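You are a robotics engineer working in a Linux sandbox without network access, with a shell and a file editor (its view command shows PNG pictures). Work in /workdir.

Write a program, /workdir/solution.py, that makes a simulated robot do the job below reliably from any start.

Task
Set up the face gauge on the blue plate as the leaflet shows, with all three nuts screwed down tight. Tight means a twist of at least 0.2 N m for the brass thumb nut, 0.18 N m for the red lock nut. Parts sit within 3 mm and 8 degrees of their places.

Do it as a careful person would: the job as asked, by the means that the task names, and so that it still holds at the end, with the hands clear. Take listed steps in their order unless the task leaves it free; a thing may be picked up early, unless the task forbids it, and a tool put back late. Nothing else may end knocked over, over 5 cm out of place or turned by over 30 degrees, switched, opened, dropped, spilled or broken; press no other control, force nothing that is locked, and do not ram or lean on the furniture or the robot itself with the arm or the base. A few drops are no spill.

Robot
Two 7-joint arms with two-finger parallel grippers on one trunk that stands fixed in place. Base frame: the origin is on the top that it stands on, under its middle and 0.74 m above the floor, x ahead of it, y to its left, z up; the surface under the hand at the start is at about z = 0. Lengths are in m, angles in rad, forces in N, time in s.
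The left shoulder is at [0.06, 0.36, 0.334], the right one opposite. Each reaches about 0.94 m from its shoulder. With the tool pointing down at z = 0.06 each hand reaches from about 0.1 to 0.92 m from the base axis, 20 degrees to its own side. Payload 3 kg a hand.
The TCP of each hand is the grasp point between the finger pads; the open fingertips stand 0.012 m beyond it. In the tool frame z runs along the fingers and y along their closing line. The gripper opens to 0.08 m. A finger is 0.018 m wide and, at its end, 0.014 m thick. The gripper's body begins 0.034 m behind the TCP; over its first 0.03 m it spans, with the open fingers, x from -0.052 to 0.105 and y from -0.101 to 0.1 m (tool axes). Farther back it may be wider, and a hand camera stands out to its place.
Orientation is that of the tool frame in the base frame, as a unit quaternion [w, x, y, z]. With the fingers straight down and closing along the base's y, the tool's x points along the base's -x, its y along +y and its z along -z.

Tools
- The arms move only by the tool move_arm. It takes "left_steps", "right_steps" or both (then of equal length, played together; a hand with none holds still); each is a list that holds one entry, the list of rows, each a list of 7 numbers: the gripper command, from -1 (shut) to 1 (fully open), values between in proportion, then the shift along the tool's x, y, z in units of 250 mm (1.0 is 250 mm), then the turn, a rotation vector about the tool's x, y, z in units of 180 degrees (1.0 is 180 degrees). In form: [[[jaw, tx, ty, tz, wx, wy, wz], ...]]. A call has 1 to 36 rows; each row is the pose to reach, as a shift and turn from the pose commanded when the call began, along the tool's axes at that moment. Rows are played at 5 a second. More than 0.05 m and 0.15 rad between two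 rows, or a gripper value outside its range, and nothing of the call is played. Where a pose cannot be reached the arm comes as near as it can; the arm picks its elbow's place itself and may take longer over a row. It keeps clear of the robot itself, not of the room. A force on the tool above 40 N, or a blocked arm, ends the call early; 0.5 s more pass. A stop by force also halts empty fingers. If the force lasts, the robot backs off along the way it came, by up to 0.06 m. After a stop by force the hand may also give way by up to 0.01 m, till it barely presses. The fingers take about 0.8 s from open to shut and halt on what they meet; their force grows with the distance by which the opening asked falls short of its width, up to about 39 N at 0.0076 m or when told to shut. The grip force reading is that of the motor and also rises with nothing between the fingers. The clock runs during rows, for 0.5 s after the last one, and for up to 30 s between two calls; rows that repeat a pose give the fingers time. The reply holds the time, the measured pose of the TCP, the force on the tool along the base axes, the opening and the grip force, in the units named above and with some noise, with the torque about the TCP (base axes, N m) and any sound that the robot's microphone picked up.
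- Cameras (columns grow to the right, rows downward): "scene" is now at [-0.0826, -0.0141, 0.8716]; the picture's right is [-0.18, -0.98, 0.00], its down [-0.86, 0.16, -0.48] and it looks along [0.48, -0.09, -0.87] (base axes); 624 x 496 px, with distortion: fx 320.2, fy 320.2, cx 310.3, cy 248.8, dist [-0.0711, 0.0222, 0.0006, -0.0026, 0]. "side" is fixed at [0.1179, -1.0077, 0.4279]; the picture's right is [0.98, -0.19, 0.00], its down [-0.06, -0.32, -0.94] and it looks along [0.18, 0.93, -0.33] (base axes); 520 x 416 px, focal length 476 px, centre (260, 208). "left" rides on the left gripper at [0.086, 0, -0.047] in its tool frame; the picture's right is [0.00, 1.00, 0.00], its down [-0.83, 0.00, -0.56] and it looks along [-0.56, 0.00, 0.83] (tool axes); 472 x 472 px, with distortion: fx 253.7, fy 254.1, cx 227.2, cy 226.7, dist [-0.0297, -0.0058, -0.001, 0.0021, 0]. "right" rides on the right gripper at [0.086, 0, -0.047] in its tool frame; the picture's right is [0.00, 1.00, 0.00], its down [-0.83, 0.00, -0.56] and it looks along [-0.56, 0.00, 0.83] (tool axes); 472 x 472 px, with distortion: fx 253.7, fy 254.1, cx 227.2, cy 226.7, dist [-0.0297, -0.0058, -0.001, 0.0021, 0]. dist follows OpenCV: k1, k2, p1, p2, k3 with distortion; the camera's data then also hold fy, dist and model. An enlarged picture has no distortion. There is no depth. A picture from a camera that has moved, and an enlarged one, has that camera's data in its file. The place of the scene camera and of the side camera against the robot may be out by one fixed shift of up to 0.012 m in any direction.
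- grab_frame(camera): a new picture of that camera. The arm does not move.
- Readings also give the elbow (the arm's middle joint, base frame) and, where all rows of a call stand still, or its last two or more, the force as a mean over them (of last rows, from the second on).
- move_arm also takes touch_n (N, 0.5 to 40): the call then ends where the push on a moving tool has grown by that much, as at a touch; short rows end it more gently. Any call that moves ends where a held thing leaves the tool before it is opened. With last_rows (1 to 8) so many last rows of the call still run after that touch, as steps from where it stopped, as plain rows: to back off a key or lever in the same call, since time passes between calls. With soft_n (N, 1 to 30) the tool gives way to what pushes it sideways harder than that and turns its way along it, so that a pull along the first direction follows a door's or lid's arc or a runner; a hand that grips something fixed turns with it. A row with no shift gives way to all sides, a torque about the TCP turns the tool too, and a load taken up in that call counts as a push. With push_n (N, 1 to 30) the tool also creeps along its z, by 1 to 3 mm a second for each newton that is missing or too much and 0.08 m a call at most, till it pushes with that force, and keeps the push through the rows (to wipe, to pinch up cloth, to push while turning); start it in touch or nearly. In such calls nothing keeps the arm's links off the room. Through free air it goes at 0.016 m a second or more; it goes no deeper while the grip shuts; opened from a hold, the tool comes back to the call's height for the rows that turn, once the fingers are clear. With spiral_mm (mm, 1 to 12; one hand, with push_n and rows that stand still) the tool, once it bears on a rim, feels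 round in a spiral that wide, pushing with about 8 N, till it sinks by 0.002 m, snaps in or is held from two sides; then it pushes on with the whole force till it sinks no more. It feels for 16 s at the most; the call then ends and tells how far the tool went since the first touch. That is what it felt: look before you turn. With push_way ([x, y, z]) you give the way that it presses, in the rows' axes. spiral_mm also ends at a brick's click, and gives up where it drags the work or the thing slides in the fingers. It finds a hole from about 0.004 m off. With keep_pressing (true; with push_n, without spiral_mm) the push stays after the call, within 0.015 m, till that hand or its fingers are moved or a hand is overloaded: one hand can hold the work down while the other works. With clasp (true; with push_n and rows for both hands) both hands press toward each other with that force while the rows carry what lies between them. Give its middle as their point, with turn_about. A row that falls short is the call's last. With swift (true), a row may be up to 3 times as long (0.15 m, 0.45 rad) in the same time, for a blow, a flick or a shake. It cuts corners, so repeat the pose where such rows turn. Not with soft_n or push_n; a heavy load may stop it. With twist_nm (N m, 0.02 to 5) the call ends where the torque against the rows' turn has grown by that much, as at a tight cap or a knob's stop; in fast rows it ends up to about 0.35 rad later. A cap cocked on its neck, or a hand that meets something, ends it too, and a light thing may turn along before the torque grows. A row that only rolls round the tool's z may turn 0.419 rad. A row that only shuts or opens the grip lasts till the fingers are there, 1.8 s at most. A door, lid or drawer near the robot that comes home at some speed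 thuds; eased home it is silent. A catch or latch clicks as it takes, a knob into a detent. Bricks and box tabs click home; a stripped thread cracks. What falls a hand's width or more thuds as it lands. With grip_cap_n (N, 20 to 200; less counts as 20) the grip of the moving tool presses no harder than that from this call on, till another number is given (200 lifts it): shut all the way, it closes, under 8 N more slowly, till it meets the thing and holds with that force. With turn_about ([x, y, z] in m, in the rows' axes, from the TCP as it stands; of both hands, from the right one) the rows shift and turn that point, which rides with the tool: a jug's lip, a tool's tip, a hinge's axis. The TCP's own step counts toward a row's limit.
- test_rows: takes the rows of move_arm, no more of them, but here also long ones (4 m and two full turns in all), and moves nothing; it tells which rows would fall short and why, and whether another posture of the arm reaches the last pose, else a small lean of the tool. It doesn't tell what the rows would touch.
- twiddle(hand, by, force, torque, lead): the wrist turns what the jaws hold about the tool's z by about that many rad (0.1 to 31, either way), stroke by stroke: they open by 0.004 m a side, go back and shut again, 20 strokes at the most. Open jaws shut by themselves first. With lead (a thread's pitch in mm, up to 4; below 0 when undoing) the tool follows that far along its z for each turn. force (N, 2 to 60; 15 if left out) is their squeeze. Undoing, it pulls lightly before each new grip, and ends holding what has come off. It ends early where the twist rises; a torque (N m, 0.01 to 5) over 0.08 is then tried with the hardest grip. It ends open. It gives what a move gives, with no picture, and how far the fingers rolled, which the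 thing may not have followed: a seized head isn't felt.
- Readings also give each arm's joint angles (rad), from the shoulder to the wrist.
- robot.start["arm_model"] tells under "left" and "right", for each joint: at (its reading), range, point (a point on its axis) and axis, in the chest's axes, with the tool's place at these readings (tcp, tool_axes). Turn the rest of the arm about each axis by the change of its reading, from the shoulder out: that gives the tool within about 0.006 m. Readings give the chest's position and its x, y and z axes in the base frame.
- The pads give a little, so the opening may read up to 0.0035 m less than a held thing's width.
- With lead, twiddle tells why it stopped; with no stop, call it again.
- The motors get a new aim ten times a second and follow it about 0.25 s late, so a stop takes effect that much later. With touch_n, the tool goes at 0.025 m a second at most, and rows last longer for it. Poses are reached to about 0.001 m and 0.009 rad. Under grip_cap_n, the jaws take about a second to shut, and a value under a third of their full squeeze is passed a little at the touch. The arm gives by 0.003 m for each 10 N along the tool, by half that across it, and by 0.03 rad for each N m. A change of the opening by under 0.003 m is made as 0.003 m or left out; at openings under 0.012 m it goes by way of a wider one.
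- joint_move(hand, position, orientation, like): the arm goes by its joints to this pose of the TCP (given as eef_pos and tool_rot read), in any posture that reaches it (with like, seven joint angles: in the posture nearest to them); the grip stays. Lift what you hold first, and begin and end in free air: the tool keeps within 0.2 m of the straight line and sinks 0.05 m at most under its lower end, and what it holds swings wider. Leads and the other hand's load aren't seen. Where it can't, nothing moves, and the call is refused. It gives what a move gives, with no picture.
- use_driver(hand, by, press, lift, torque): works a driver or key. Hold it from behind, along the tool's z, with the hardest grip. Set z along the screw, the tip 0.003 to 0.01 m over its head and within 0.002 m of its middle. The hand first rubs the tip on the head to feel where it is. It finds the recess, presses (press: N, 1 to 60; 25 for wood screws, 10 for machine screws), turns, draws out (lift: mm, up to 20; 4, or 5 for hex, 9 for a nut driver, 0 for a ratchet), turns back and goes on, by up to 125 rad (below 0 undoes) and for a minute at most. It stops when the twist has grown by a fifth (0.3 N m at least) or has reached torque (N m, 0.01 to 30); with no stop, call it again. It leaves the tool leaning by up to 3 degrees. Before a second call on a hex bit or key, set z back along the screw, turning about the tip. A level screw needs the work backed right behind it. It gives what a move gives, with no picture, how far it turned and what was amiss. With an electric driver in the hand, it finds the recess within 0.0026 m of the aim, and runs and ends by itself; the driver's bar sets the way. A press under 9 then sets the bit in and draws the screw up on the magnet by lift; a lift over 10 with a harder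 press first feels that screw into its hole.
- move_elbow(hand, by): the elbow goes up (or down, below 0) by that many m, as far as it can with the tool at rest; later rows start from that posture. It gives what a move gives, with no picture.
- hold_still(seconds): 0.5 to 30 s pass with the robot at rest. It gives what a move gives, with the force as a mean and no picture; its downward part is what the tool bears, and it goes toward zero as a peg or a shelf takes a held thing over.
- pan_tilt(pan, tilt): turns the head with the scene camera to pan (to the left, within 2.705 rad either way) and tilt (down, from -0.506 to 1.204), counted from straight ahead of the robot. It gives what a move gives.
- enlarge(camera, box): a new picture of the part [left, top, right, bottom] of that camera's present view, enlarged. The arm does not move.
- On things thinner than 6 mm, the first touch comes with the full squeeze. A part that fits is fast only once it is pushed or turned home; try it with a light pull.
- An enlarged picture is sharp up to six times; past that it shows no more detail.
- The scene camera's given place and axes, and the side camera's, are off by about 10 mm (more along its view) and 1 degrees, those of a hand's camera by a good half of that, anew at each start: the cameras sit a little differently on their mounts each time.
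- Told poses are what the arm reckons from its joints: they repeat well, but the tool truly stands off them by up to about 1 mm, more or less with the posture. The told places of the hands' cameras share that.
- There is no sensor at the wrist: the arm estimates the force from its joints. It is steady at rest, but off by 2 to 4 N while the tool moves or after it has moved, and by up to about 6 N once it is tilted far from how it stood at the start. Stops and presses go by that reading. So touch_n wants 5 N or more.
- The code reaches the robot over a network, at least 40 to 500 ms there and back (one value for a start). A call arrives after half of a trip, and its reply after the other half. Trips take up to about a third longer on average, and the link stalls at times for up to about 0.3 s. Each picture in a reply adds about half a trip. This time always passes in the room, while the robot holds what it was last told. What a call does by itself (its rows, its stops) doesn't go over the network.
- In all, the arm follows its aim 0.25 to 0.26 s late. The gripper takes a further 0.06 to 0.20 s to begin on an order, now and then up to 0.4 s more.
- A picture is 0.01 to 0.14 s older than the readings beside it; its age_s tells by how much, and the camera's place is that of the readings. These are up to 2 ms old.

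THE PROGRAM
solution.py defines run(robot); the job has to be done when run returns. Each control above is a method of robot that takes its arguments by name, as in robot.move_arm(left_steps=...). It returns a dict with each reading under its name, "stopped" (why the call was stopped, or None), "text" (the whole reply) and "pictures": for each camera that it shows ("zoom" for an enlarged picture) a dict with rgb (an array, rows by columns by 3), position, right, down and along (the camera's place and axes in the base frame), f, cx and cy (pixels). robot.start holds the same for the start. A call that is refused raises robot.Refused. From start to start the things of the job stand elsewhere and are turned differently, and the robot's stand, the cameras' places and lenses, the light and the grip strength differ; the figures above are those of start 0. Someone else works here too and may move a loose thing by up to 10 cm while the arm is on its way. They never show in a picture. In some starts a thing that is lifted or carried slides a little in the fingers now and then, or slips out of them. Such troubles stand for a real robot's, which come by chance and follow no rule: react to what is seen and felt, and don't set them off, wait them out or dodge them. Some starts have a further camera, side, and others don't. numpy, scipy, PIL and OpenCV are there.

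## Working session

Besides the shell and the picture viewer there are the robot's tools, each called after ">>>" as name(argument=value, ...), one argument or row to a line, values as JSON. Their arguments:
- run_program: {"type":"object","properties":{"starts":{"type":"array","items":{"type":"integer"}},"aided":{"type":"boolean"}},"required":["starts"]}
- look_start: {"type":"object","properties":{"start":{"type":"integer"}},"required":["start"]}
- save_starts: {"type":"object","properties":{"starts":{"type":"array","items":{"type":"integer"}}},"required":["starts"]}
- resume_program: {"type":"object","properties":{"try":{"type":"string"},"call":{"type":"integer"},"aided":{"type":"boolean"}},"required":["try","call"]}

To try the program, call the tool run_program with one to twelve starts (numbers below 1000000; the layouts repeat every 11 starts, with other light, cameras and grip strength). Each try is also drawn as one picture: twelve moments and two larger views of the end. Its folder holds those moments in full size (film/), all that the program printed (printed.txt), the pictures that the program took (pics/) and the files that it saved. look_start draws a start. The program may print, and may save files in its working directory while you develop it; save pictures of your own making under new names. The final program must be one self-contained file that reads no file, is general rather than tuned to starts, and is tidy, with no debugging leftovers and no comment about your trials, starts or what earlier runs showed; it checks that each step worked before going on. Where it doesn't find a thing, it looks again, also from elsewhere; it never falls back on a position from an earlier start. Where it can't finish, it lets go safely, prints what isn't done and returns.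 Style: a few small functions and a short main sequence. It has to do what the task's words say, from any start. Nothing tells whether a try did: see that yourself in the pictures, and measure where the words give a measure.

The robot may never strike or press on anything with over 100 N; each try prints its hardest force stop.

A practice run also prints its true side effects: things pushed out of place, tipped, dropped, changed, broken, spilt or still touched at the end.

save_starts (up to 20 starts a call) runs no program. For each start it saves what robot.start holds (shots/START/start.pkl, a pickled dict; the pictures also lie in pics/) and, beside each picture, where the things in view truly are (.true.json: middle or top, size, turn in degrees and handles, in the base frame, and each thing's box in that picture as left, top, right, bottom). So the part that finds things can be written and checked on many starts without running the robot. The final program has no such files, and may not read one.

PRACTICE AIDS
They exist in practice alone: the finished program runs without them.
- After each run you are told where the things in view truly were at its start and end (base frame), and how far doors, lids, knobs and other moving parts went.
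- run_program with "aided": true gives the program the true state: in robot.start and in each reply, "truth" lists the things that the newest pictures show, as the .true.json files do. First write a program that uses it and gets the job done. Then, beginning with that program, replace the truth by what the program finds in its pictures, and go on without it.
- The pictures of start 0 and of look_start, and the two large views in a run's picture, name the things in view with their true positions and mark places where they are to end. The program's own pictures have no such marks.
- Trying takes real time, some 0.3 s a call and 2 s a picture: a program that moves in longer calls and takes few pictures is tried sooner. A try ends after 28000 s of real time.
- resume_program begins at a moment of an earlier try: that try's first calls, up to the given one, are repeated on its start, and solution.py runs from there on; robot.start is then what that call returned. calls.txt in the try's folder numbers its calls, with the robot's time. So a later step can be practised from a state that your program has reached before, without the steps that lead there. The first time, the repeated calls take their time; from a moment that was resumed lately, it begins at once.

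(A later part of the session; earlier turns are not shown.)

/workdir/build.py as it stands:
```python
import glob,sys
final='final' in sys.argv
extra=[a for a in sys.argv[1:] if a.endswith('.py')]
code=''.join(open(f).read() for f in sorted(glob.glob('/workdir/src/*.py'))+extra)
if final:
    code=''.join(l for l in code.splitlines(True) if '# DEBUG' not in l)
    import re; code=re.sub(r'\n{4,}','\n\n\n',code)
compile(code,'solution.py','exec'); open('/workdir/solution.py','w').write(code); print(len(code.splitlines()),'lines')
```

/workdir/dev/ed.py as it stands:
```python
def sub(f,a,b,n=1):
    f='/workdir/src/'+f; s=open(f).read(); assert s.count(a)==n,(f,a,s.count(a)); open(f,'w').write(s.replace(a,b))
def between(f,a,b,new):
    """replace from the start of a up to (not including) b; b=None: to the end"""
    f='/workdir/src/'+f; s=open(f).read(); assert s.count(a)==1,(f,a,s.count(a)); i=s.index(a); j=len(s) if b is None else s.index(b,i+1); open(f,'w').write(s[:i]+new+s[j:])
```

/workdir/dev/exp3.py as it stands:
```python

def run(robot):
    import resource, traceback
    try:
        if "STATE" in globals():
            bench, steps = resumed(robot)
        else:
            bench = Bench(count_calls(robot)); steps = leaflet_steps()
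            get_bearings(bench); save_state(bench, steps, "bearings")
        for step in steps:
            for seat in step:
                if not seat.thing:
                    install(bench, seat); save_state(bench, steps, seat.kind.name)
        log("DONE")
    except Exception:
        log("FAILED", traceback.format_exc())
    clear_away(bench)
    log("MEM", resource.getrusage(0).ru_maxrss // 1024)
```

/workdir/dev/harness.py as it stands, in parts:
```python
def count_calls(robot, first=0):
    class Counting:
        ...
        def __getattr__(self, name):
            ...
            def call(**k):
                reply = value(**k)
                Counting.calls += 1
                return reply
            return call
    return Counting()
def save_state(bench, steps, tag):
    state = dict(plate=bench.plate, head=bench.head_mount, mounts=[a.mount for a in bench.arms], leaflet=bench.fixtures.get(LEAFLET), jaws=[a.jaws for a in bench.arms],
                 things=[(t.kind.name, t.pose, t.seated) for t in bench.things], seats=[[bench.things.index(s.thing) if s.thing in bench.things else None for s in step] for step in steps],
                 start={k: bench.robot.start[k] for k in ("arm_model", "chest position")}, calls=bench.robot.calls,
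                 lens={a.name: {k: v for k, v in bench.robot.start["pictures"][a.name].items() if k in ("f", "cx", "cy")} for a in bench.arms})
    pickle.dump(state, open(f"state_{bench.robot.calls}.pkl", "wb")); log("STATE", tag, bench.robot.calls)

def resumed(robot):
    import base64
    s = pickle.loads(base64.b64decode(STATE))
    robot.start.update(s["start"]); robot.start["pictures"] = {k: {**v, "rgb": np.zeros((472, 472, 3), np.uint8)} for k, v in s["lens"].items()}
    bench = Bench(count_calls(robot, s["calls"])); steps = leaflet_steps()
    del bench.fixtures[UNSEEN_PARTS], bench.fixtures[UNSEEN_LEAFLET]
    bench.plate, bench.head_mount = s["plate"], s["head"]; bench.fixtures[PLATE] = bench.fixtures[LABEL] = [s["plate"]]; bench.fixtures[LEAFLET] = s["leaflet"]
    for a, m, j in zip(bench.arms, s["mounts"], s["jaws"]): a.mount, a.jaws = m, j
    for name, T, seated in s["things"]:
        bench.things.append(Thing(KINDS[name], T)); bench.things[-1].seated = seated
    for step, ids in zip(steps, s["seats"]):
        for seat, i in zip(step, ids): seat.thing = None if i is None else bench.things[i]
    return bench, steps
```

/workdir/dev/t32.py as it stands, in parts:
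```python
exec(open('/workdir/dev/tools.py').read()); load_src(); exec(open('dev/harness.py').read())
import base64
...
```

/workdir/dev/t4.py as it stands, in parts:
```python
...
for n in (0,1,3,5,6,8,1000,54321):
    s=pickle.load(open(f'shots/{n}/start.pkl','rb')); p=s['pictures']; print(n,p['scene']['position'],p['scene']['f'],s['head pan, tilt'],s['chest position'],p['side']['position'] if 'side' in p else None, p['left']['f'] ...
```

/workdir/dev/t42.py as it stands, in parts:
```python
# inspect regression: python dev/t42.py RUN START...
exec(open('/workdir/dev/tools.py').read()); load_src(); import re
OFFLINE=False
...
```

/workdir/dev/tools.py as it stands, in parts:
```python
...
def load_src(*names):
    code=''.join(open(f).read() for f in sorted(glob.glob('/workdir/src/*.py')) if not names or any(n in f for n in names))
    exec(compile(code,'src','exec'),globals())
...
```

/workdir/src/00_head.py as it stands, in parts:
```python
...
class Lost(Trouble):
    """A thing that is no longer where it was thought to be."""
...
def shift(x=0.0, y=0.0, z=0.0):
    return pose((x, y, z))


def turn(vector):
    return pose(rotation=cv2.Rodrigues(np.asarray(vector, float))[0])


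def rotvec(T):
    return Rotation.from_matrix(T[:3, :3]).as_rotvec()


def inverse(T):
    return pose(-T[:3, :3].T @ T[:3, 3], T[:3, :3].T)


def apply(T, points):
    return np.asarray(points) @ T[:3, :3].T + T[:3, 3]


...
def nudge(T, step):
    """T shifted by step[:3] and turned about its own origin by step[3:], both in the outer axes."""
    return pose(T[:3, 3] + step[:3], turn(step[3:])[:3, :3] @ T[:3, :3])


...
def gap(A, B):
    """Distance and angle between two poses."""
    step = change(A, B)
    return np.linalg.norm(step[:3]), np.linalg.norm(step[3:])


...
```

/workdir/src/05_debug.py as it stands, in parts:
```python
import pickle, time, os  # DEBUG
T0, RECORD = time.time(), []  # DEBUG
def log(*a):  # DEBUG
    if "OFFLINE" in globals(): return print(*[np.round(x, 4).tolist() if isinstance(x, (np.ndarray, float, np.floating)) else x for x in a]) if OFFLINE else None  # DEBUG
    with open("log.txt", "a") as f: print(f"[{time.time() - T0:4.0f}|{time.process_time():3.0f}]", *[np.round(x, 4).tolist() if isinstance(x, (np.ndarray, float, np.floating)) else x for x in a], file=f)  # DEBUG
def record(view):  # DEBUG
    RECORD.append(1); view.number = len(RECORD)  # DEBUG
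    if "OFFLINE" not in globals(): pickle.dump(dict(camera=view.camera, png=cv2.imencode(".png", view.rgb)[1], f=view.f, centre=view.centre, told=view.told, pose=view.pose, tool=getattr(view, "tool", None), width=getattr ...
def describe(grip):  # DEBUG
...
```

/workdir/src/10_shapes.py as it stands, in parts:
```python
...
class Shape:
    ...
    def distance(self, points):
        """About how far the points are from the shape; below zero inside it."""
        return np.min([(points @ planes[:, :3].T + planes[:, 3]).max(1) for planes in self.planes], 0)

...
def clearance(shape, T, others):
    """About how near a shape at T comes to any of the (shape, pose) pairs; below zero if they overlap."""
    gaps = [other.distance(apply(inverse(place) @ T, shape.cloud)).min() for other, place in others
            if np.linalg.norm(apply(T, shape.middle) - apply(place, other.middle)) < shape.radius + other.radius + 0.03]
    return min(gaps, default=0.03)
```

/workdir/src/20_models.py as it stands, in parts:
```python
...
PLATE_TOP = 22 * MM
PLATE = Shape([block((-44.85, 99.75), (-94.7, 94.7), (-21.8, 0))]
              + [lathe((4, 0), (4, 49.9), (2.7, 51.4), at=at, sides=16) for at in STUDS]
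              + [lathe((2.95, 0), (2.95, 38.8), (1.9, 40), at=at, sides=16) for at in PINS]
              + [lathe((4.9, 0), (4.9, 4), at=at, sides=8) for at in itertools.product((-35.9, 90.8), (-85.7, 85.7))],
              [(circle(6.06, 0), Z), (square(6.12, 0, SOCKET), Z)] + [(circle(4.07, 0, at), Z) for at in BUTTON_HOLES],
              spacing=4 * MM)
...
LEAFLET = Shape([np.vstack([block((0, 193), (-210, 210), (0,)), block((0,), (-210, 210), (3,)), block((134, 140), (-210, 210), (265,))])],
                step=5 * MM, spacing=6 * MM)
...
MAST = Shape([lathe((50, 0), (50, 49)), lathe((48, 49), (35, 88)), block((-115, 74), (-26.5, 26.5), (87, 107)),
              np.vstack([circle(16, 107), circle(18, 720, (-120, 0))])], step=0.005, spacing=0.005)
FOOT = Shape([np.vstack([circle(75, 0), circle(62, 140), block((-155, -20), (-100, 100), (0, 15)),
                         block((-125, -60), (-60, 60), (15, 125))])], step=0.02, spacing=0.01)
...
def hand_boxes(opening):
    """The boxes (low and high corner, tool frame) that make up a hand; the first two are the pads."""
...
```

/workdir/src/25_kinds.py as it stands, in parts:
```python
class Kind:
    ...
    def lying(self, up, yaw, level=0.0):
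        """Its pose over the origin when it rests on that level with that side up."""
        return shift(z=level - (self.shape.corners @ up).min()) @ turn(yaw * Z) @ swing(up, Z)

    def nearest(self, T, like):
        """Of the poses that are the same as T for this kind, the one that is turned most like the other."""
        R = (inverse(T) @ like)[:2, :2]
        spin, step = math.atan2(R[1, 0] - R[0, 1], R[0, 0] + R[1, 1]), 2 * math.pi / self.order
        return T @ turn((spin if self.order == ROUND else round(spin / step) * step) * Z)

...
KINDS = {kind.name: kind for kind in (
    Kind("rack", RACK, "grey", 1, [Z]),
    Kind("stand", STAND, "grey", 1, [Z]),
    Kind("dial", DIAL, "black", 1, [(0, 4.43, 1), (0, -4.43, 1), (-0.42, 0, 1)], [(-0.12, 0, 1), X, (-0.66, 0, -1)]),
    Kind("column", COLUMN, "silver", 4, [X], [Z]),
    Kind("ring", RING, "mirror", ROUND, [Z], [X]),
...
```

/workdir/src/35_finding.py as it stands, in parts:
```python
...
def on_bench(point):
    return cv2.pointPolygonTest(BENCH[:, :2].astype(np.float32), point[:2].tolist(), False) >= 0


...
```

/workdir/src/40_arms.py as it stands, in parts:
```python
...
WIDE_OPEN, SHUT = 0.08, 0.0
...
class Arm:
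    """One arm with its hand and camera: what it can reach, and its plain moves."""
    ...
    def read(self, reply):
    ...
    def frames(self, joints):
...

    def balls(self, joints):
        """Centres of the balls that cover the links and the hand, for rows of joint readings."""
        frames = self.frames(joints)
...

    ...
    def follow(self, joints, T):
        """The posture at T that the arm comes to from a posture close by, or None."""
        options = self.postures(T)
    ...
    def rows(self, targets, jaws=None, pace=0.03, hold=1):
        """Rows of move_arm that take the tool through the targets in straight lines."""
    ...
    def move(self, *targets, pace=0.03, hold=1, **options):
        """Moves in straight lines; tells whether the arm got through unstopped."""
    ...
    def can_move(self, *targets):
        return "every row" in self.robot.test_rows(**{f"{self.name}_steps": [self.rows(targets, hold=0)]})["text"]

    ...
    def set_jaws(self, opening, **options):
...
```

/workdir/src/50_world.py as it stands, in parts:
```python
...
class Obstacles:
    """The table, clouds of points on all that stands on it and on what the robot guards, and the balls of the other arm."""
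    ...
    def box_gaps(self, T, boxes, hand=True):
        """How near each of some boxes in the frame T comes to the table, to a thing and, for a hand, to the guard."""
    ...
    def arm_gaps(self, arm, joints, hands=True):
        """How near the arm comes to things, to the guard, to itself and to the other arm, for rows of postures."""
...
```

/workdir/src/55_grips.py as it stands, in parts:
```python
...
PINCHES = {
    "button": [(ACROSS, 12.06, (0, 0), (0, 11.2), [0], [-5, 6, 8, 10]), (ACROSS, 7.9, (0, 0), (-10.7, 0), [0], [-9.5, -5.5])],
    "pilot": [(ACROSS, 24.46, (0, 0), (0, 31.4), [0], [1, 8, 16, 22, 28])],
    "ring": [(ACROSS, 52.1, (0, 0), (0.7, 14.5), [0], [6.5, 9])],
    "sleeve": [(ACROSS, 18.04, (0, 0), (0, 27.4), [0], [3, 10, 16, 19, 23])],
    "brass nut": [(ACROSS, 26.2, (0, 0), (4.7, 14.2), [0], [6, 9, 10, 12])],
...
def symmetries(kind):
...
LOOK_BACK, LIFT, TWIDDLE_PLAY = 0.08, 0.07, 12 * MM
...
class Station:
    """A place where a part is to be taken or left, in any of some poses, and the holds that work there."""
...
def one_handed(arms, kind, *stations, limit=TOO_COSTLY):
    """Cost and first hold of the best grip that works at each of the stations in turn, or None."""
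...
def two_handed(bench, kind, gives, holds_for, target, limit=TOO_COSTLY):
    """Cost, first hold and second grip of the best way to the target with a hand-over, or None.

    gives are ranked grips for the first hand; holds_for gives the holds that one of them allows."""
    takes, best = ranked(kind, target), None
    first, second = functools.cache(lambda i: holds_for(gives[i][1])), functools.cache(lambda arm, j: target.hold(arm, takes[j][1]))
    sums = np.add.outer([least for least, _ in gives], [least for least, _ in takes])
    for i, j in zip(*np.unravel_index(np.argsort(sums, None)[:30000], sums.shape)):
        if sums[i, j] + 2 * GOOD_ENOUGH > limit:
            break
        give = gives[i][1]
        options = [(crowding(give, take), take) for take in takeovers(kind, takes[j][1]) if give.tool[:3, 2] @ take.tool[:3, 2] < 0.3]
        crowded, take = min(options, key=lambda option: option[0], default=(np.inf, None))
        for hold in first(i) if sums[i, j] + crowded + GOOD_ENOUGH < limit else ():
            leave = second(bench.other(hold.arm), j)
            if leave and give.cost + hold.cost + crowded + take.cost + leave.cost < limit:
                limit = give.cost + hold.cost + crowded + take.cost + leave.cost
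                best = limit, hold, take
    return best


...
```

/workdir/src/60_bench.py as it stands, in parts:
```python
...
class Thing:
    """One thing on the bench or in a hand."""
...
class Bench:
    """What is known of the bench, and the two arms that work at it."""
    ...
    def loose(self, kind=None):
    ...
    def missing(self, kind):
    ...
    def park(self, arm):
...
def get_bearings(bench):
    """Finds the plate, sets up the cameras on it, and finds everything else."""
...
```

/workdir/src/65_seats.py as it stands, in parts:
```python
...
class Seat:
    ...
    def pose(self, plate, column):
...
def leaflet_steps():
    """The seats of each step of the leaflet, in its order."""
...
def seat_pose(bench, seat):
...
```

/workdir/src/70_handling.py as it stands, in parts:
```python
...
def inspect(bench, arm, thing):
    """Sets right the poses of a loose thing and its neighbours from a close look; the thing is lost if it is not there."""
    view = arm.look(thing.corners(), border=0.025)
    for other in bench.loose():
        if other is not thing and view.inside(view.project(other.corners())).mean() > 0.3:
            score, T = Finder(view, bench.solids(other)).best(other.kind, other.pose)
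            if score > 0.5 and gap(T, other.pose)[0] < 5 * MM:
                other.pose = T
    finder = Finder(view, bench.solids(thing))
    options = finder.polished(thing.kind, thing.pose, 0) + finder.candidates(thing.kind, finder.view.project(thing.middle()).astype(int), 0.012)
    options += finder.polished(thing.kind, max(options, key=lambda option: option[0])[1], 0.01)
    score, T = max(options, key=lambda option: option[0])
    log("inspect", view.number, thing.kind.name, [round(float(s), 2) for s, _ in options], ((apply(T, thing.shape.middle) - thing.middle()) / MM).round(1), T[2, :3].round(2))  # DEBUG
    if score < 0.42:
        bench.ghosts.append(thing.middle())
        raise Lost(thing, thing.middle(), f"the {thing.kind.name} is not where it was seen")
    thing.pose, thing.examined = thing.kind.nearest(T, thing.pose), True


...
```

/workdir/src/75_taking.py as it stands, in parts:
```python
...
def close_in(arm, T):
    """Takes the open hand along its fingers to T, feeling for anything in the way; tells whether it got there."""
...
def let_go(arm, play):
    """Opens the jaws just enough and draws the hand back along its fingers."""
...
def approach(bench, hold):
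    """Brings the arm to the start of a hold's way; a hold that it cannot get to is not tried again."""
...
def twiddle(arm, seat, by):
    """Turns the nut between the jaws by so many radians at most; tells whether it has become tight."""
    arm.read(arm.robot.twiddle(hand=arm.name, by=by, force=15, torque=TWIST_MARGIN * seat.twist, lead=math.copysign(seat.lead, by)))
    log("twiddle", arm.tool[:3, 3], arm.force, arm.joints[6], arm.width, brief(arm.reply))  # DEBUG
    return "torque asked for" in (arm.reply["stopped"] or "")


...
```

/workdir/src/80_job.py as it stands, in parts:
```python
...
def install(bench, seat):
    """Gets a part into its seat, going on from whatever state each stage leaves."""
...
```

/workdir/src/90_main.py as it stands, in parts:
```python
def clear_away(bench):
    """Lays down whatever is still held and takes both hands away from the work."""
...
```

```bash
cd /workdir && rm -f .gitignore && cat > dev/mock.py <<'E'
# python dev/mock.py [-v] [-t TROUBLE] [-s SEED] LAYOUT...   kinematic stand-in for the robot with true-state vision
exec(open('/workdir/dev/tools.py').read()); load_src()
import argparse, traceback
ap=argparse.ArgumentParser(); ap.add_argument('-v',action='store_true'); ap.add_argument('-t',type=float,default=0); ap.add_argument('-s',type=int,default=0); ap.add_argument('-f',type=int,default=0); ap.add_argument('n',type=int,nargs='+'); A=ap.parse_args()
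OFFLINE=A.v
class Body:
    def __init__(s,kind,T): s.kind,s.shape,s.pose,s.held,s.seated=kind,kind.shape,T,{},False
    def middle(s): return apply(s.pose,s.shape.middle)
class Mock:
    class Refused(Exception): pass
    def __init__(s,n,seed):
        s.rng=np.random.default_rng(seed*100+n); s.start=pickle.load(open(f'shots/{n}/start.pkl','rb')); L=pickle.load(open(f'dev/lay_{n}.pkl','rb'))
        s.plate,s.leaflet=L['plate'],L['leaflet']; s.bodies=[Body(KINDS[k],T) for k,T,*_ in L['things']]
        if n==5:
            s.bodies=[b for b in s.bodies if b.kind.name!='pilot']+[Body(KINDS['pilot'],shift(0.089,0.002,0.0154))]
        s.arms={a:Arm(s,a) for a in ('left','right')}; s.t=0; s.calls=collections.Counter(); s.notes=[]; s.turns=0
        s.fixed=[(MAST,np.eye(4)),(PLATE,s.plate),(LEAFLET,s.leaflet)]+[(FOOT,a.foot) for a in s.arms.values()]
        for a in s.arms.values(): a.tool=a.frames(a.joints)[0,-1]
    def note(s,*a):
        s.notes.append(' '.join(map(str,a))); log('MOCK',*a)
    def reply(s,stopped=None):
        r={'stopped':stopped,'text':'every row','t':s.t}
        for n,a in s.arms.items():
            *xyz,w=Rotation.from_matrix(a.tool[:3,:3]).as_quat()
            r.update({f'{n}_eef_pos':a.tool[:3,3].copy(),f'{n}_tool_rot':[w,*xyz],f'{n}_joint angles':a.joints.copy(),f'{n}_width':a.width,f'{n}_contact_force':[0,0,0],f'{n}_grasp_force':0})
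        return r
    def solids(s,*without): return s.fixed+[(b.shape,b.pose) for b in s.bodies if not b.held and b not in without]
    def other(s,a): return next(o for o in s.arms.values() if o is not a)
    def guard(s,a,J):
        o=s.other(a); ob=Obstacles(s.fixed,o.balls(o.joints)[0]); g=ob.arm_gaps(a,J,hands=False)[:,1:4].min(1)
        ob.clouds=[ob.clouds[1]]*2
        return np.minimum(g,[ob.box_gaps(shift(z=0)@T,hand_boxes(a.width)).min() if T[2,3]>0.03 or 1 else 1 for T in a.frames(J)[:,-1]])
    def put(s,a,j,T,ob):
        a.joints,a.tool=j,T
        g=min(ob.box_gaps(T,hand_boxes(a.width+0.002),hand=False).min(),ob.arm_gaps(a,j)[0,0])
        if g<-0.0012: s.note('HAND HIT',a.name,T[:3,3].round(3),round(g*1000,1))
        for b in s.bodies:
            if a in b.held:
                b.pose=T@b.held[a]; c=clearance(b.shape,b.pose,s.solids())
                if c<-0.002 and not s.near_seat(b): s.note('LOAD HIT',b.kind.name,b.middle().round(3),round(c*1000,1))
    def near_seat(s,b): return any(np.linalg.norm((seat.pose(s.plate,s.plate@shift(0.077))[:2,3]-b.pose[:2,3]))<0.002 for st in leaflet_steps() for seat in st if seat.kind is b.kind) or b.kind.name in('button','pilot','column') and b.pose[2,3]<0.045
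    def scatter(s,b,at,spread):
        for i in range(300):
            up=b.kind.rests[s.rng.integers(len(b.kind.rests))]; p=at[:2]+s.rng.normal(size=2)*spread*(1+i/30)
            lv=PLATE_TOP if PLATE.distance(apply(inverse(s.plate),[[*p,0.02]]))[0]<-0.008 else 0
            T=b.kind.lying(up,s.rng.uniform(0,6.3),lv); T=shift(*(p-apply(T,b.shape.middle)[:2]))@T
            if on_bench(T[:3,3]) and clearance(b.shape,shift(z=0.001)@T,s.solids(b))>0.0005: b.pose=T; return
    def trouble(s,a):
        for b in s.bodies:
            if list(b.held)==[a] and b.pose[2,3]>0.08 and s.rng.random()<0.04*A.t:
                b.held={}; a.width=0; s.scatter(b,b.middle(),0.03); s.note('slip',b.kind.name,b.middle().round(3),b.pose[2,:3].round(1))
        if not any(b.held for b in s.bodies) and s.rng.random()<0.01*A.t:
            free=[b for b in s.bodies if not b.seated and b.kind.name in PINCHES and b.pose[2,3]<0.0215 and np.linalg.norm(b.middle()-a.tool[:3,3])>0.07]
            if free:
                b=min(free,key=lambda b:np.linalg.norm(b.middle()-a.tool[:3,3])); s.scatter(b,b.middle(),0.04); s.note('moved',b.kind.name,b.middle().round(3))
    def joint_move(s,hand,position,orientation,like):
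        s.calls['joint']+=1; a=s.arms[hand]; J=np.linspace(a.joints,like,int(np.abs(like-a.joints).max()/0.05)+2); g=s.guard(a,J)
        if g.min()<min(g[0],0)-0.003: s.note('refused',hand,round(g.min(),3)); raise s.Refused('no way')
        ob=Obstacles(s.solids())
        for j in J[1:]: s.put(a,j,a.frames(j)[0,-1],ob)
        s.trouble(a); return s.reply()
    def walk(s,a,rows):
        j,T0=a.joints,a.tool
        for row in rows:
            T=T0@nudge(np.eye(4),np.r_[np.array(row[1:4])*0.25,np.array(row[4:])*math.pi]); j=a.follow(j,T)
            if j is None: return
            yield j,T
    def test_rows(s,**k):
        (n,rows),=k.items(); return {'text':'every row' if len(list(s.walk(s.arms[n[:-6]],rows[0])))==len(rows[0]) else 'no'}
    def move_arm(s,touch_n=None,push_n=None,spiral_mm=None,push_way=None,**k):
        s.calls['move']+=1; (n,rows),=k.items(); a,rows=s.arms[n[:-6]],rows[0]; want=(rows[0][0]+1)*0.04
        assert len(rows)<=36,len(rows)
        R=np.array([[0]*7]+rows); assert np.linalg.norm(np.diff(R[:,1:4],axis=0),axis=1).max()*0.25<=0.05 and np.linalg.norm(np.diff(R[:,4:],axis=0),axis=1).max()*math.pi<=0.15
        if want>0.001:
            a.width=want
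            for b in s.bodies:
                if a in b.held:
                    del b.held[a]
                    if not b.held and not s.near_seat(b):
                        h=apply(b.pose,b.shape.corners)[:,2].min(); up=max(b.kind.rests,key=lambda u:max(b.pose[2,:3]@S[:3,:3]@u for S in symmetries(b.kind)))
                        s.note('laid',b.kind.name,b.middle().round(3),round(h*1000,1)); b.pose=shift(z=-h)@b.pose
                        if max(b.pose[2,:3]@S[:3,:3]@up for S in symmetries(b.kind))<0.97: s.scatter(b,b.middle(),0.005)
        elif not any(a in b.held for b in s.bodies):
            w=a.width; a.width=0
            for b in s.bodies:
                p=apply(inverse(a.tool)@b.pose,b.shape.cloud); p=p[(np.abs(p[:,0])<0.009)&(np.abs(p[:,2]-0.0025)<0.0095)&(np.abs(p[:,1])<w/2+0.001)]
                if len(p)>2: a.width=np.ptp(p[:,1])-0.0012; b.held[a]=inverse(a.tool)@b.pose; break
        steps=list(s.walk(a,rows)); ob=Obstacles(s.solids(*[b for b in s.bodies if b.kind.name.endswith('nut') and s.near_seat(b)])); moved=steps and gap(a.tool,steps[-1][1])[0]>1e-4
        for j,T in steps if moved else (): s.put(a,j,T,ob)
        if len(steps)<len(rows): s.note('short',a.name,a.tool[:3,3].round(3))
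        if moved and a.tool[2,3]>0.09: s.trouble(a)
        return s.reply()
    def twiddle(s,hand,**k):
        a=s.arms[hand]; a.width=0.039
        for b in s.bodies: b.held.pop(a,None)
        return s.reply('torque asked for')
    def hold_still(s,**k): return s.reply()
    def pan_tilt(s,**k): return s.reply()
class Blind:
    number=0; camera='scene'; pose=np.eye(4); told=np.eye(4)
    def __init__(s,at=None): s.at=at
    def reduced(s,f): return s
    def scale(s,p): return 1
def look(arm,points,border=0): arm.read(arm.robot.hold_still()); return Blind(np.reshape(points,(-1,3)).mean(0))
Arm.look=look
fit=lambda views,shape,T,*a,**k:T; support=lambda *a,**k:1.0
find_plate=lambda view:M.plate; find_leaflet=lambda view:M.leaflet; sight_plate=lambda v,p:(1,M.plate); solve_mounts=lambda s,p:(M.plate,{'left':np.eye(4),'right':np.eye(4)})
def bench_picture(bench):
    for arm in bench.arms: bench.park(arm)
    M.calls['head']+=1; return Blind()
def calibrate(bench,plate,real=calibrate):
    def named(arm,points,border=0): v=look(arm,points); v.camera=arm.name; return v
    Arm.look=named; real(bench,plate); Arm.look=look
def body_of(thing,within):
    return min((b for b in M.bodies if b.kind is thing.kind and not b.held and not b.seated and np.linalg.norm(b.middle()-thing.middle())<within),key=lambda b:np.linalg.norm(b.middle()-thing.middle()),default=None)
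def survey(bench,view,passes):
    sees=lambda p:view.at is None or np.linalg.norm((p-view.at)[:2])<0.12
    for t in bench.loose():
        if sees(t.middle()) and not body_of(t,0.005): bench.things.remove(t)
    for b in M.bodies:
        if sees(b.middle()) and not b.held and not b.seated and bench.missing(b.kind) and not any(body_of(t,0.005) is b for t in bench.loose()):
            bench.things.append(Thing(b.kind,shift(*M.rng.normal(size=2)*0.0007)@b.pose))
def inspect(bench,arm,thing):
    b=body_of(thing,0.015)
    if not b: raise Lost(thing,thing.middle(),f'the {thing.kind.name} is not where it was seen')
    thing.pose,thing.examined=thing.kind.nearest(b.pose,thing.pose),True
def measure_load(bench,arm):
    arm.read(M.hold_still()); b=next(b for b in M.bodies if M.arms[arm.name] in b.held); arm.load.in_hand=b.kind.nearest(b.held[M.arms[arm.name]],arm.load.in_hand)
sight_seat=lambda bench,arm,seat:seat_pose(bench,seat)
def height_in_seat(bench,arm,thing,seat):
    P=seat_pose(bench,seat); b=next((b for b in M.bodies if b.kind is thing.kind and not b.held and gap(b.kind.nearest(b.pose,P),P)[0]<0.003),None)
    if b: b.seated=True; thing.pose=b.pose=P; return 0.0
for n in A.n:
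    M=Mock(n,A.s); t0=time.process_time(); bench=Bench(M); seats=[seat for step in leaflet_steps() for seat in step]; events=[]; times=[]
    out=print
    def print(*a): events.append(a[0]) if len(a)==1 else None; A.v and out(*a)
    real_over=hand_over
    def hand_over(*a): events.append('hand-over '+a[1].load.kind.name); real_over(*a)
    try:
        get_bearings(bench); times.append(round(time.process_time()-t0))
        for i,seat in enumerate(seats):
            if i<A.f:
                t=bench.loose(seat.kind)[0]; b=body_of(t,0.01); t.pose=b.pose=seat_pose(bench,seat); t.seated=b.seated=True; seat.thing=t; continue
            t1=time.process_time(); install(bench,seat); times.append(round(time.process_time()-t1))
        result='OK'
    except Exception: result='FAILED '+traceback.format_exc()[-700:]
    clear_away(bench); print=out; hand_over=real_over
    squash=lambda L:[f'{k}*{len(g)}' if len(g)>1 else g[0] for k,g in ((k,list(g)) for k,g in itertools.groupby(L,key=lambda x:x[:14]))]
    hits=[g[0]+f' *{len(g)}' for g in (list(g) for k,g in itertools.groupby(M.notes,key=lambda x:x[:14]))]
    print(f'L{n} s{A.s}',result,round(time.process_time()-t0),'s',times,dict(M.calls),'\n   ',squash(events),'\n   ',hits[:25],flush=True)
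E
export OMP_NUM_THREADS=1; timeout 550 python dev/mock.py 10 2>&1 | tail -30 | cut -c1-1500
```

```text
L10 s0 OK 172 s [2, 5, 15, 8, 31, 6, 7, 7, 4, 2, 13, 42, 3, 12, 15] {'move': 195, 'joint': 78, 'head': 2} 
    ['pilot: the hand did not get to the pilot'] 
    ['short left [0.295 0.04  0.093] *1', 'laid brass nut [ 0.19  -0.24   0.008] 0.2 *2']
```

```bash
cd /workdir && python - <<'E'
exec(open('/workdir/dev/ed.py').read())
sub('05_debug.py','width=getattr(view, "width", None))','width=LAST.get(view.camera + "_width"), joints=LAST.get(view.camera + "_joint angles"), truth=LAST.get("truth"), belief=[(t.kind.name, t.pose, t.seated, t.in_hand) for t in LAST["bench"].things] if "bench" in LAST else None)')
sub('05_debug.py','T0, RECORD = time.time(), []','T0, RECORD, LAST = time.time(), [], {}')
s=open('dev/harness.py').read()
s=s.replace("                Counting.calls += 1\n","                Counting.calls += 1\n                LAST.update({k: v for k, v in reply.items() if k != 'pictures' and v is not None})\n")
open('dev/harness.py','w').write(s)
s=open('dev/exp3.py').read()
s=s.replace("steps = leaflet_steps()\n            get_bearings","steps = leaflet_steps(); LAST['bench'] = bench\n            get_bearings").replace("bench, steps = resumed(robot)\n","bench, steps = resumed(robot); LAST['bench'] = bench\n")
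open('dev/exp3.py','w').write(s)
open('dev/exp6.py','w').write('''

def torque_test(bench, seat):
    thing = seat.thing
    hold = one_handed(bench.arms, thing.kind, Station(bench, thing, thing.pose @ symmetries(thing.kind), taking=True, turning=True))[1]
    arm = hold.arm; approach(bench, hold); arm.set_jaws(hold.grip.width + 0.01)
    height_in_seat(bench, arm, thing, seat)
    if close_in(arm, thing.kind.nearest(thing.pose, hold.tool @ inverse(hold.grip.tool)) @ hold.grip.tool):
        arm.set_jaws(SHUT); start = arm.tool.copy()
        for way, n in ((1, 4), (-1, 12)):
            for i in range(n):
                arm.move(arm.tool @ turn(way * 0.03 * Z), hold=3)
                log("torque", way, rotvec(inverse(start) @ arm.tool)[2], arm.reply[arm.name + "_wrist_torque"], arm.width)
        twiddle(arm, seat, 6)
        let_go(arm, TWIDDLE_PLAY)

def run(robot):
    import resource, traceback
    try:
        bench = Bench(count_calls(robot)); steps = leaflet_steps(); LAST["bench"] = bench
        get_bearings(bench); save_state(bench, steps, "bearings")
        for step in steps[6:]:
            for seat in step:
                install(bench, seat); save_state(bench, steps, seat.kind.name)
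        log("DONE")
        if bench.plate[0, 3] > 0: torque_test(bench, steps[-1][0])
    except Exception:
        log("FAILED", traceback.format_exc())
    clear_away(bench)
    log("MEM", resource.getrusage(0).ru_maxrss // 1024)
''')
E
python build.py dev/harness.py dev/exp6.py; export OMP_NUM_THREADS=1; (nohup nice -n 19 python dev/mock.py 0 1 2 3 4 5 6 7 8 9 > /tmp/mock0.txt 2>&1 &)
```

```text
2163 lines
```

>>> run_program(
  starts=[230,225,223,228],
  aided=true,
)

```text
start 230: the program ran to its end; ended at 585 s after 207 calls; force stops 0; side effects: none; picture: runs/019_start230/film.png
truly, at the start (base frame, m): rest button middle [0.506, 0.297, 0.012], turned -49.0 degrees; rest button middle [0.162, 0.204, 0.012], turned 112.0 degrees; rest button middle [0.484, -0.012, 0.012], turned -146.0 degrees; centring pilot middle [0.221, -0.048, 0.025], turned 146.0 degrees; green-banded ring middle [0.279, -0.166, 0.008], turned -37.0 degrees; riser sleeve middle [0.163, -0.038, 0.014], turned -172.0 degrees; strap clamp middle [0.192, 0.073, 0.006], turned 98.0 degrees; riser sleeve middle [0.369, -0.315, 0.014], turned -35.0 degrees; strap clamp middle [0.464, -0.1, 0.006], turned -26.0 degrees; square column middle [0.322, 0.22, 0.056], turned -83.0 degrees; dial gauge middle [0.328, -0.175, 0.015], turned 8.0 degrees; brass thumb nut middle [0.377, -0.457, 0.008], turned 137.0 degrees; brass thumb nut middle [0.078, -0.215, 0.008], turned -57.0 degrees; red lock nut middle [0.413, -0.196, 0.008], turned 17.0 degrees; leaflet middle [0.62, -0.082, 0.133], turned -91.0 degrees; dial stand middle [0.425, 0.19, 0.025], turned -90.0 degrees
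truly, at the end (base frame, m): rest button middle [0.506, 0.297, 0.012], turned -49.0 degrees; rest button middle [0.162, 0.204, 0.012], turned 112.0 degrees; rest button middle [0.484, -0.012, 0.012], turned -146.0 degrees; centring pilot middle [0.221, -0.048, 0.025], turned 146.0 degrees; green-banded ring middle [0.279, -0.166, 0.008], turned -37.0 degrees; riser sleeve middle [0.163, -0.038, 0.014], turned -172.0 degrees; strap clamp middle [0.192, 0.073, 0.006], turned 98.0 degrees; riser sleeve middle [0.369, -0.315, 0.014], turned -35.0 degrees; strap clamp middle [0.464, -0.1, 0.006], turned -26.0 degrees; square column middle [0.372, -0.01, 0.056], turned -92.0 degrees; dial gauge middle [0.345, -0.009, 0.096], turned -93.0 degrees; brass thumb nut middle [0.377, -0.457, 0.008], turned 137.0 degrees; brass thumb nut middle [0.078, -0.215, 0.008], turned -57.0 degrees; red lock nut middle [0.372, -0.01, 0.101], turned -114.0 degrees

start 225: the program ran to its end; ended at 710 s after 349 calls; force stops 0; side effects: none; picture: runs/019_start225/film.png
truly, at the start (base frame, m): rest button middle [0.214, 0.1, 0.012], turned -4.0 degrees; rest button middle [0.346, 0.297, 0.012], turned 121.0 degrees; rest button middle [0.477, 0.212, 0.012], turned 95.0 degrees; centring pilot middle [0.089, 0.002, 0.025], turned 29.0 degrees; green-banded ring middle [0.434, -0.452, 0.008], turned 149.0 degrees; riser sleeve middle [0.425, -0.118, 0.014], turned -43.0 degrees; strap clamp middle [0.154, -0.019, 0.006], turned -12.0 degrees; riser sleeve middle [0.201, -0.167, 0.014], turned 101.0 degrees; strap clamp middle [0.298, -0.317, 0.006], turned -19.0 degrees; square column middle [0.319, 0.166, 0.056], turned -88.0 degrees; dial gauge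 middle [0.441, -0.036, 0.031], turned 84.0 degrees; brass thumb nut middle [0.352, -0.24, 0.008], turned -90.0 degrees; brass thumb nut middle [0.275, -0.407, 0.008], turned 63.0 degrees; red lock nut middle [0.085, -0.227, 0.008], turned 119.0 degrees; leaflet middle [0.609, -0.117, 0.133], turned -91.0 degrees; dial stand middle [0.425, 0.14, 0.025], turned -90.0 degrees
truly, at the end (base frame, m): rest button middle [0.214, 0.1, 0.012], turned -4.0 degrees; rest button middle [0.346, 0.297, 0.012], turned 121.0 degrees; rest button middle [0.477, 0.212, 0.012], turned 95.0 degrees; centring pilot middle [0.089, 0.002, 0.025], turned 29.0 degrees; green-banded ring middle [0.434, -0.452, 0.008], turned 149.0 degrees; riser sleeve middle [0.425, -0.118, 0.014], turned -43.0 degrees; strap clamp middle [0.154, -0.019, 0.006], turned -12.0 degrees; riser sleeve middle [0.201, -0.167, 0.014], turned 101.0 degrees; strap clamp middle [0.298, -0.317, 0.006], turned -19.0 degrees; square column middle [0.371, -0.06, 0.056], turned -90.0 degrees; dial gauge middle [0.343, -0.06, 0.094], turned -90.0 degrees; brass thumb nut middle [0.352, -0.24, 0.008], turned -90.0 degrees; brass thumb nut middle [0.275, -0.407, 0.008], turned 63.0 degrees; red lock nut middle [0.085, -0.227, 0.008], turned 119.0 degrees
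red nut: there is no way to take the red nut
red nut: there is no way to take the red nut
red nut: there is no way to take the red nut
red nut: there is no way to take the red nut
red nut: there is no way to take the red nut
red nut: there is no way to take the red nut
red nut: there is no way to take the red nut
red nut: there is no way to take the red nut
red nut: there is no way to take the red nut
red nut: there is no way to take the red nut
red nut: there is no way to take the red nut
red nut: there is no way to take the red nut
red nut: there is no way to take the red nut
red nut: there is no way to take the red nut
red nut: there is no way to take the red nut
red nut: there is no way to take the red nut
red nut: there is no way to take the red nut
red nut: there is no way to take the red nut
red nut: there is no way to take the red nut
red nut: there is no way to take the red nut
red nut: there is no way to take the red nut
red nut: there is no way to take the red nut
red nut: there is no way to take the red nut
red nut: there is no way to take the red nut
red nut: there is no way to take the red nut
red nut: there is no way to take the red nut
red nut: there is no way to take the red nut
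red nut: there is no way to take the red nut
red nut: there is no way to take the red nut

start 223: the program ran to its end; ended at 1031 s after 344 calls; force stops 1, the hardest at 40 N; side effects: none; picture: runs/019_start223/film.png
truly, at the start (base frame, m): rest button middle [0.128, 0.251, 0.012], turned -125.0 degrees; rest button middle [0.175, 0.032, 0.006], turned 90.0 degrees; rest button middle [0.398, -0.041, 0.012], turned -115.0 degrees; centring pilot middle [0.147, 0.086, 0.012], turned 90.0 degrees; green-banded ring middle [0.181, -0.348, 0.008], turned -165.0 degrees; riser sleeve middle [0.118, 0.119, 0.014], turned 168.0 degrees; strap clamp middle [0.231, -0.138, 0.006], turned 116.0 degrees; riser sleeve middle [0.14, -0.061, 0.014], turned 137.0 degrees; strap clamp middle [0.106, 0.021, 0.006], turned 146.0 degrees; square column middle [0.259, 0.277, 0.056], turned -84.0 degrees; dial gauge middle [0.344, 0.018, 0.042], turned 131.0 degrees; brass thumb nut middle [0.343, -0.113, 0.008], turned -173.0 degrees; brass thumb nut middle [0.194, -0.221, 0.008], turned 96.0 degrees; red lock nut middle [0.068, -0.187, 0.008], turned -3.0 degrees; leaflet middle [0.556, -0.109, 0.133], turned -97.0 degrees; dial stand middle [0.375, 0.24, 0.025], turned -90.0 degrees
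truly, at the end (base frame, m): rest button middle [0.128, 0.251, 0.012], turned -125.0 degrees; rest button middle [0.175, 0.032, 0.006], turned 90.0 degrees; rest button middle [0.398, -0.041, 0.012], turned -115.0 degrees; centring pilot middle [0.147, 0.086, 0.012], turned 90.0 degrees; green-banded ring middle [0.181, -0.348, 0.008], turned -165.0 degrees; riser sleeve middle [0.118, 0.119, 0.014], turned 168.0 degrees; strap clamp middle [0.231, -0.138, 0.006], turned 116.0 degrees; riser sleeve middle [0.14, -0.061, 0.014], turned 137.0 degrees; strap clamp middle [0.106, 0.021, 0.006], turned 146.0 degrees; square column middle [0.321, 0.04, 0.056], turned -90.0 degrees; dial gauge middle [0.293, 0.04, 0.095], turned -90.0 degrees; brass thumb nut middle [0.343, -0.113, 0.008], turned -173.0 degrees; brass thumb nut middle [0.194, -0.221, 0.008], turned 96.0 degrees; red lock nut middle [0.068, -0.187, 0.008], turned -3.0 degrees
dial: the dial does not show in its seat
dial: the dial is not where it was seen
dial: there is no way to take the dial
dial: there is no way to take the dial
dial: there is no way to take the dial
dial: there is no way to take the dial
dial: there is no way to take the dial
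dial: there is no way to take the dial
dial: there is no way to take the dial
dial: there is no way to take the dial
dial: there is no way to take the dial
dial: there is no way to take the dial
dial: there is no way to take the dial
dial: there is no way to take the dial
dial: there is no way to take the dial
dial: there is no way to take the dial
dial: there is no way to take the dial
dial: there is no way to take the dial
dial: there is no way to take the dial
dial: there is no way to take the dial
dial: there is no way to take the dial
dial: there is no way to take the dial
dial: there is no way to take the dial
dial: there is no way to take the dial
dial: there is no way to take the dial
dial: there is no way to take the dial
dial: there is no way to take the dial
dial: there is no way to take the dial

start 228: the program ran to its end; ended at 728 s after 233 calls; force stops 0; side effects: none; picture: runs/019_start228/film.png
truly, at the start (base frame, m): rest button middle [0.142, -0.058, 0.012], turned -39.0 degrees; rest button middle [0.164, 0.028, 0.012], turned -24.0 degrees; rest button middle [0.448, 0.073, 0.012], turned 107.0 degrees; centring pilot middle [0.407, 0.051, 0.025], turned 67.0 degrees; green-banded ring middle [0.457, -0.031, 0.008], turned -117.0 degrees; riser sleeve middle [0.181, -0.013, 0.014], turned -68.0 degrees; strap clamp middle [0.192, -0.13, 0.006], turned -27.0 degrees; riser sleeve middle [0.331, -0.207, 0.014], turned 22.0 degrees; strap clamp middle [0.245, -0.233, 0.006], turned -117.0 degrees; square column middle [0.315, 0.17, 0.056], turned -101.0 degrees; dial gauge middle [0.095, 0.05, 0.015], turned 77.0 degrees; brass thumb nut middle [0.356, -0.253, 0.008], turned -167.0 degrees; brass thumb nut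 middle [0.349, -0.337, 0.008], turned -149.0 degrees; red lock nut middle [0.419, -0.208, 0.008], turned -27.0 degrees; leaflet middle [0.625, -0.203, 0.133], turned -87.0 degrees; dial stand middle [0.425, 0.14, 0.025], turned -90.0 degrees
truly, at the end (base frame, m): rest button middle [0.142, -0.058, 0.012], turned -39.0 degrees; rest button middle [0.164, 0.028, 0.012], turned -24.0 degrees; rest button middle [0.448, 0.073, 0.012], turned 107.0 degrees; centring pilot middle [0.407, 0.051, 0.025], turned 67.0 degrees; green-banded ring middle [0.457, -0.031, 0.008], turned -117.0 degrees; riser sleeve middle [0.181, -0.013, 0.014], turned -68.0 degrees; strap clamp middle [0.192, -0.13, 0.006], turned -27.0 degrees; riser sleeve middle [0.331, -0.207, 0.014], turned 22.0 degrees; strap clamp middle [0.245, -0.233, 0.006], turned -117.0 degrees; square column middle [0.372, -0.06, 0.056], turned 178.0 degrees; dial gauge middle [0.345, -0.059, 0.096], turned -92.0 degrees; brass thumb nut middle [0.356, -0.253, 0.008], turned -167.0 degrees; brass thumb nut middle [0.349, -0.337, 0.008], turned -149.0 degrees; red lock nut middle [0.372, -0.06, 0.101], turned -64.0 degrees
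```

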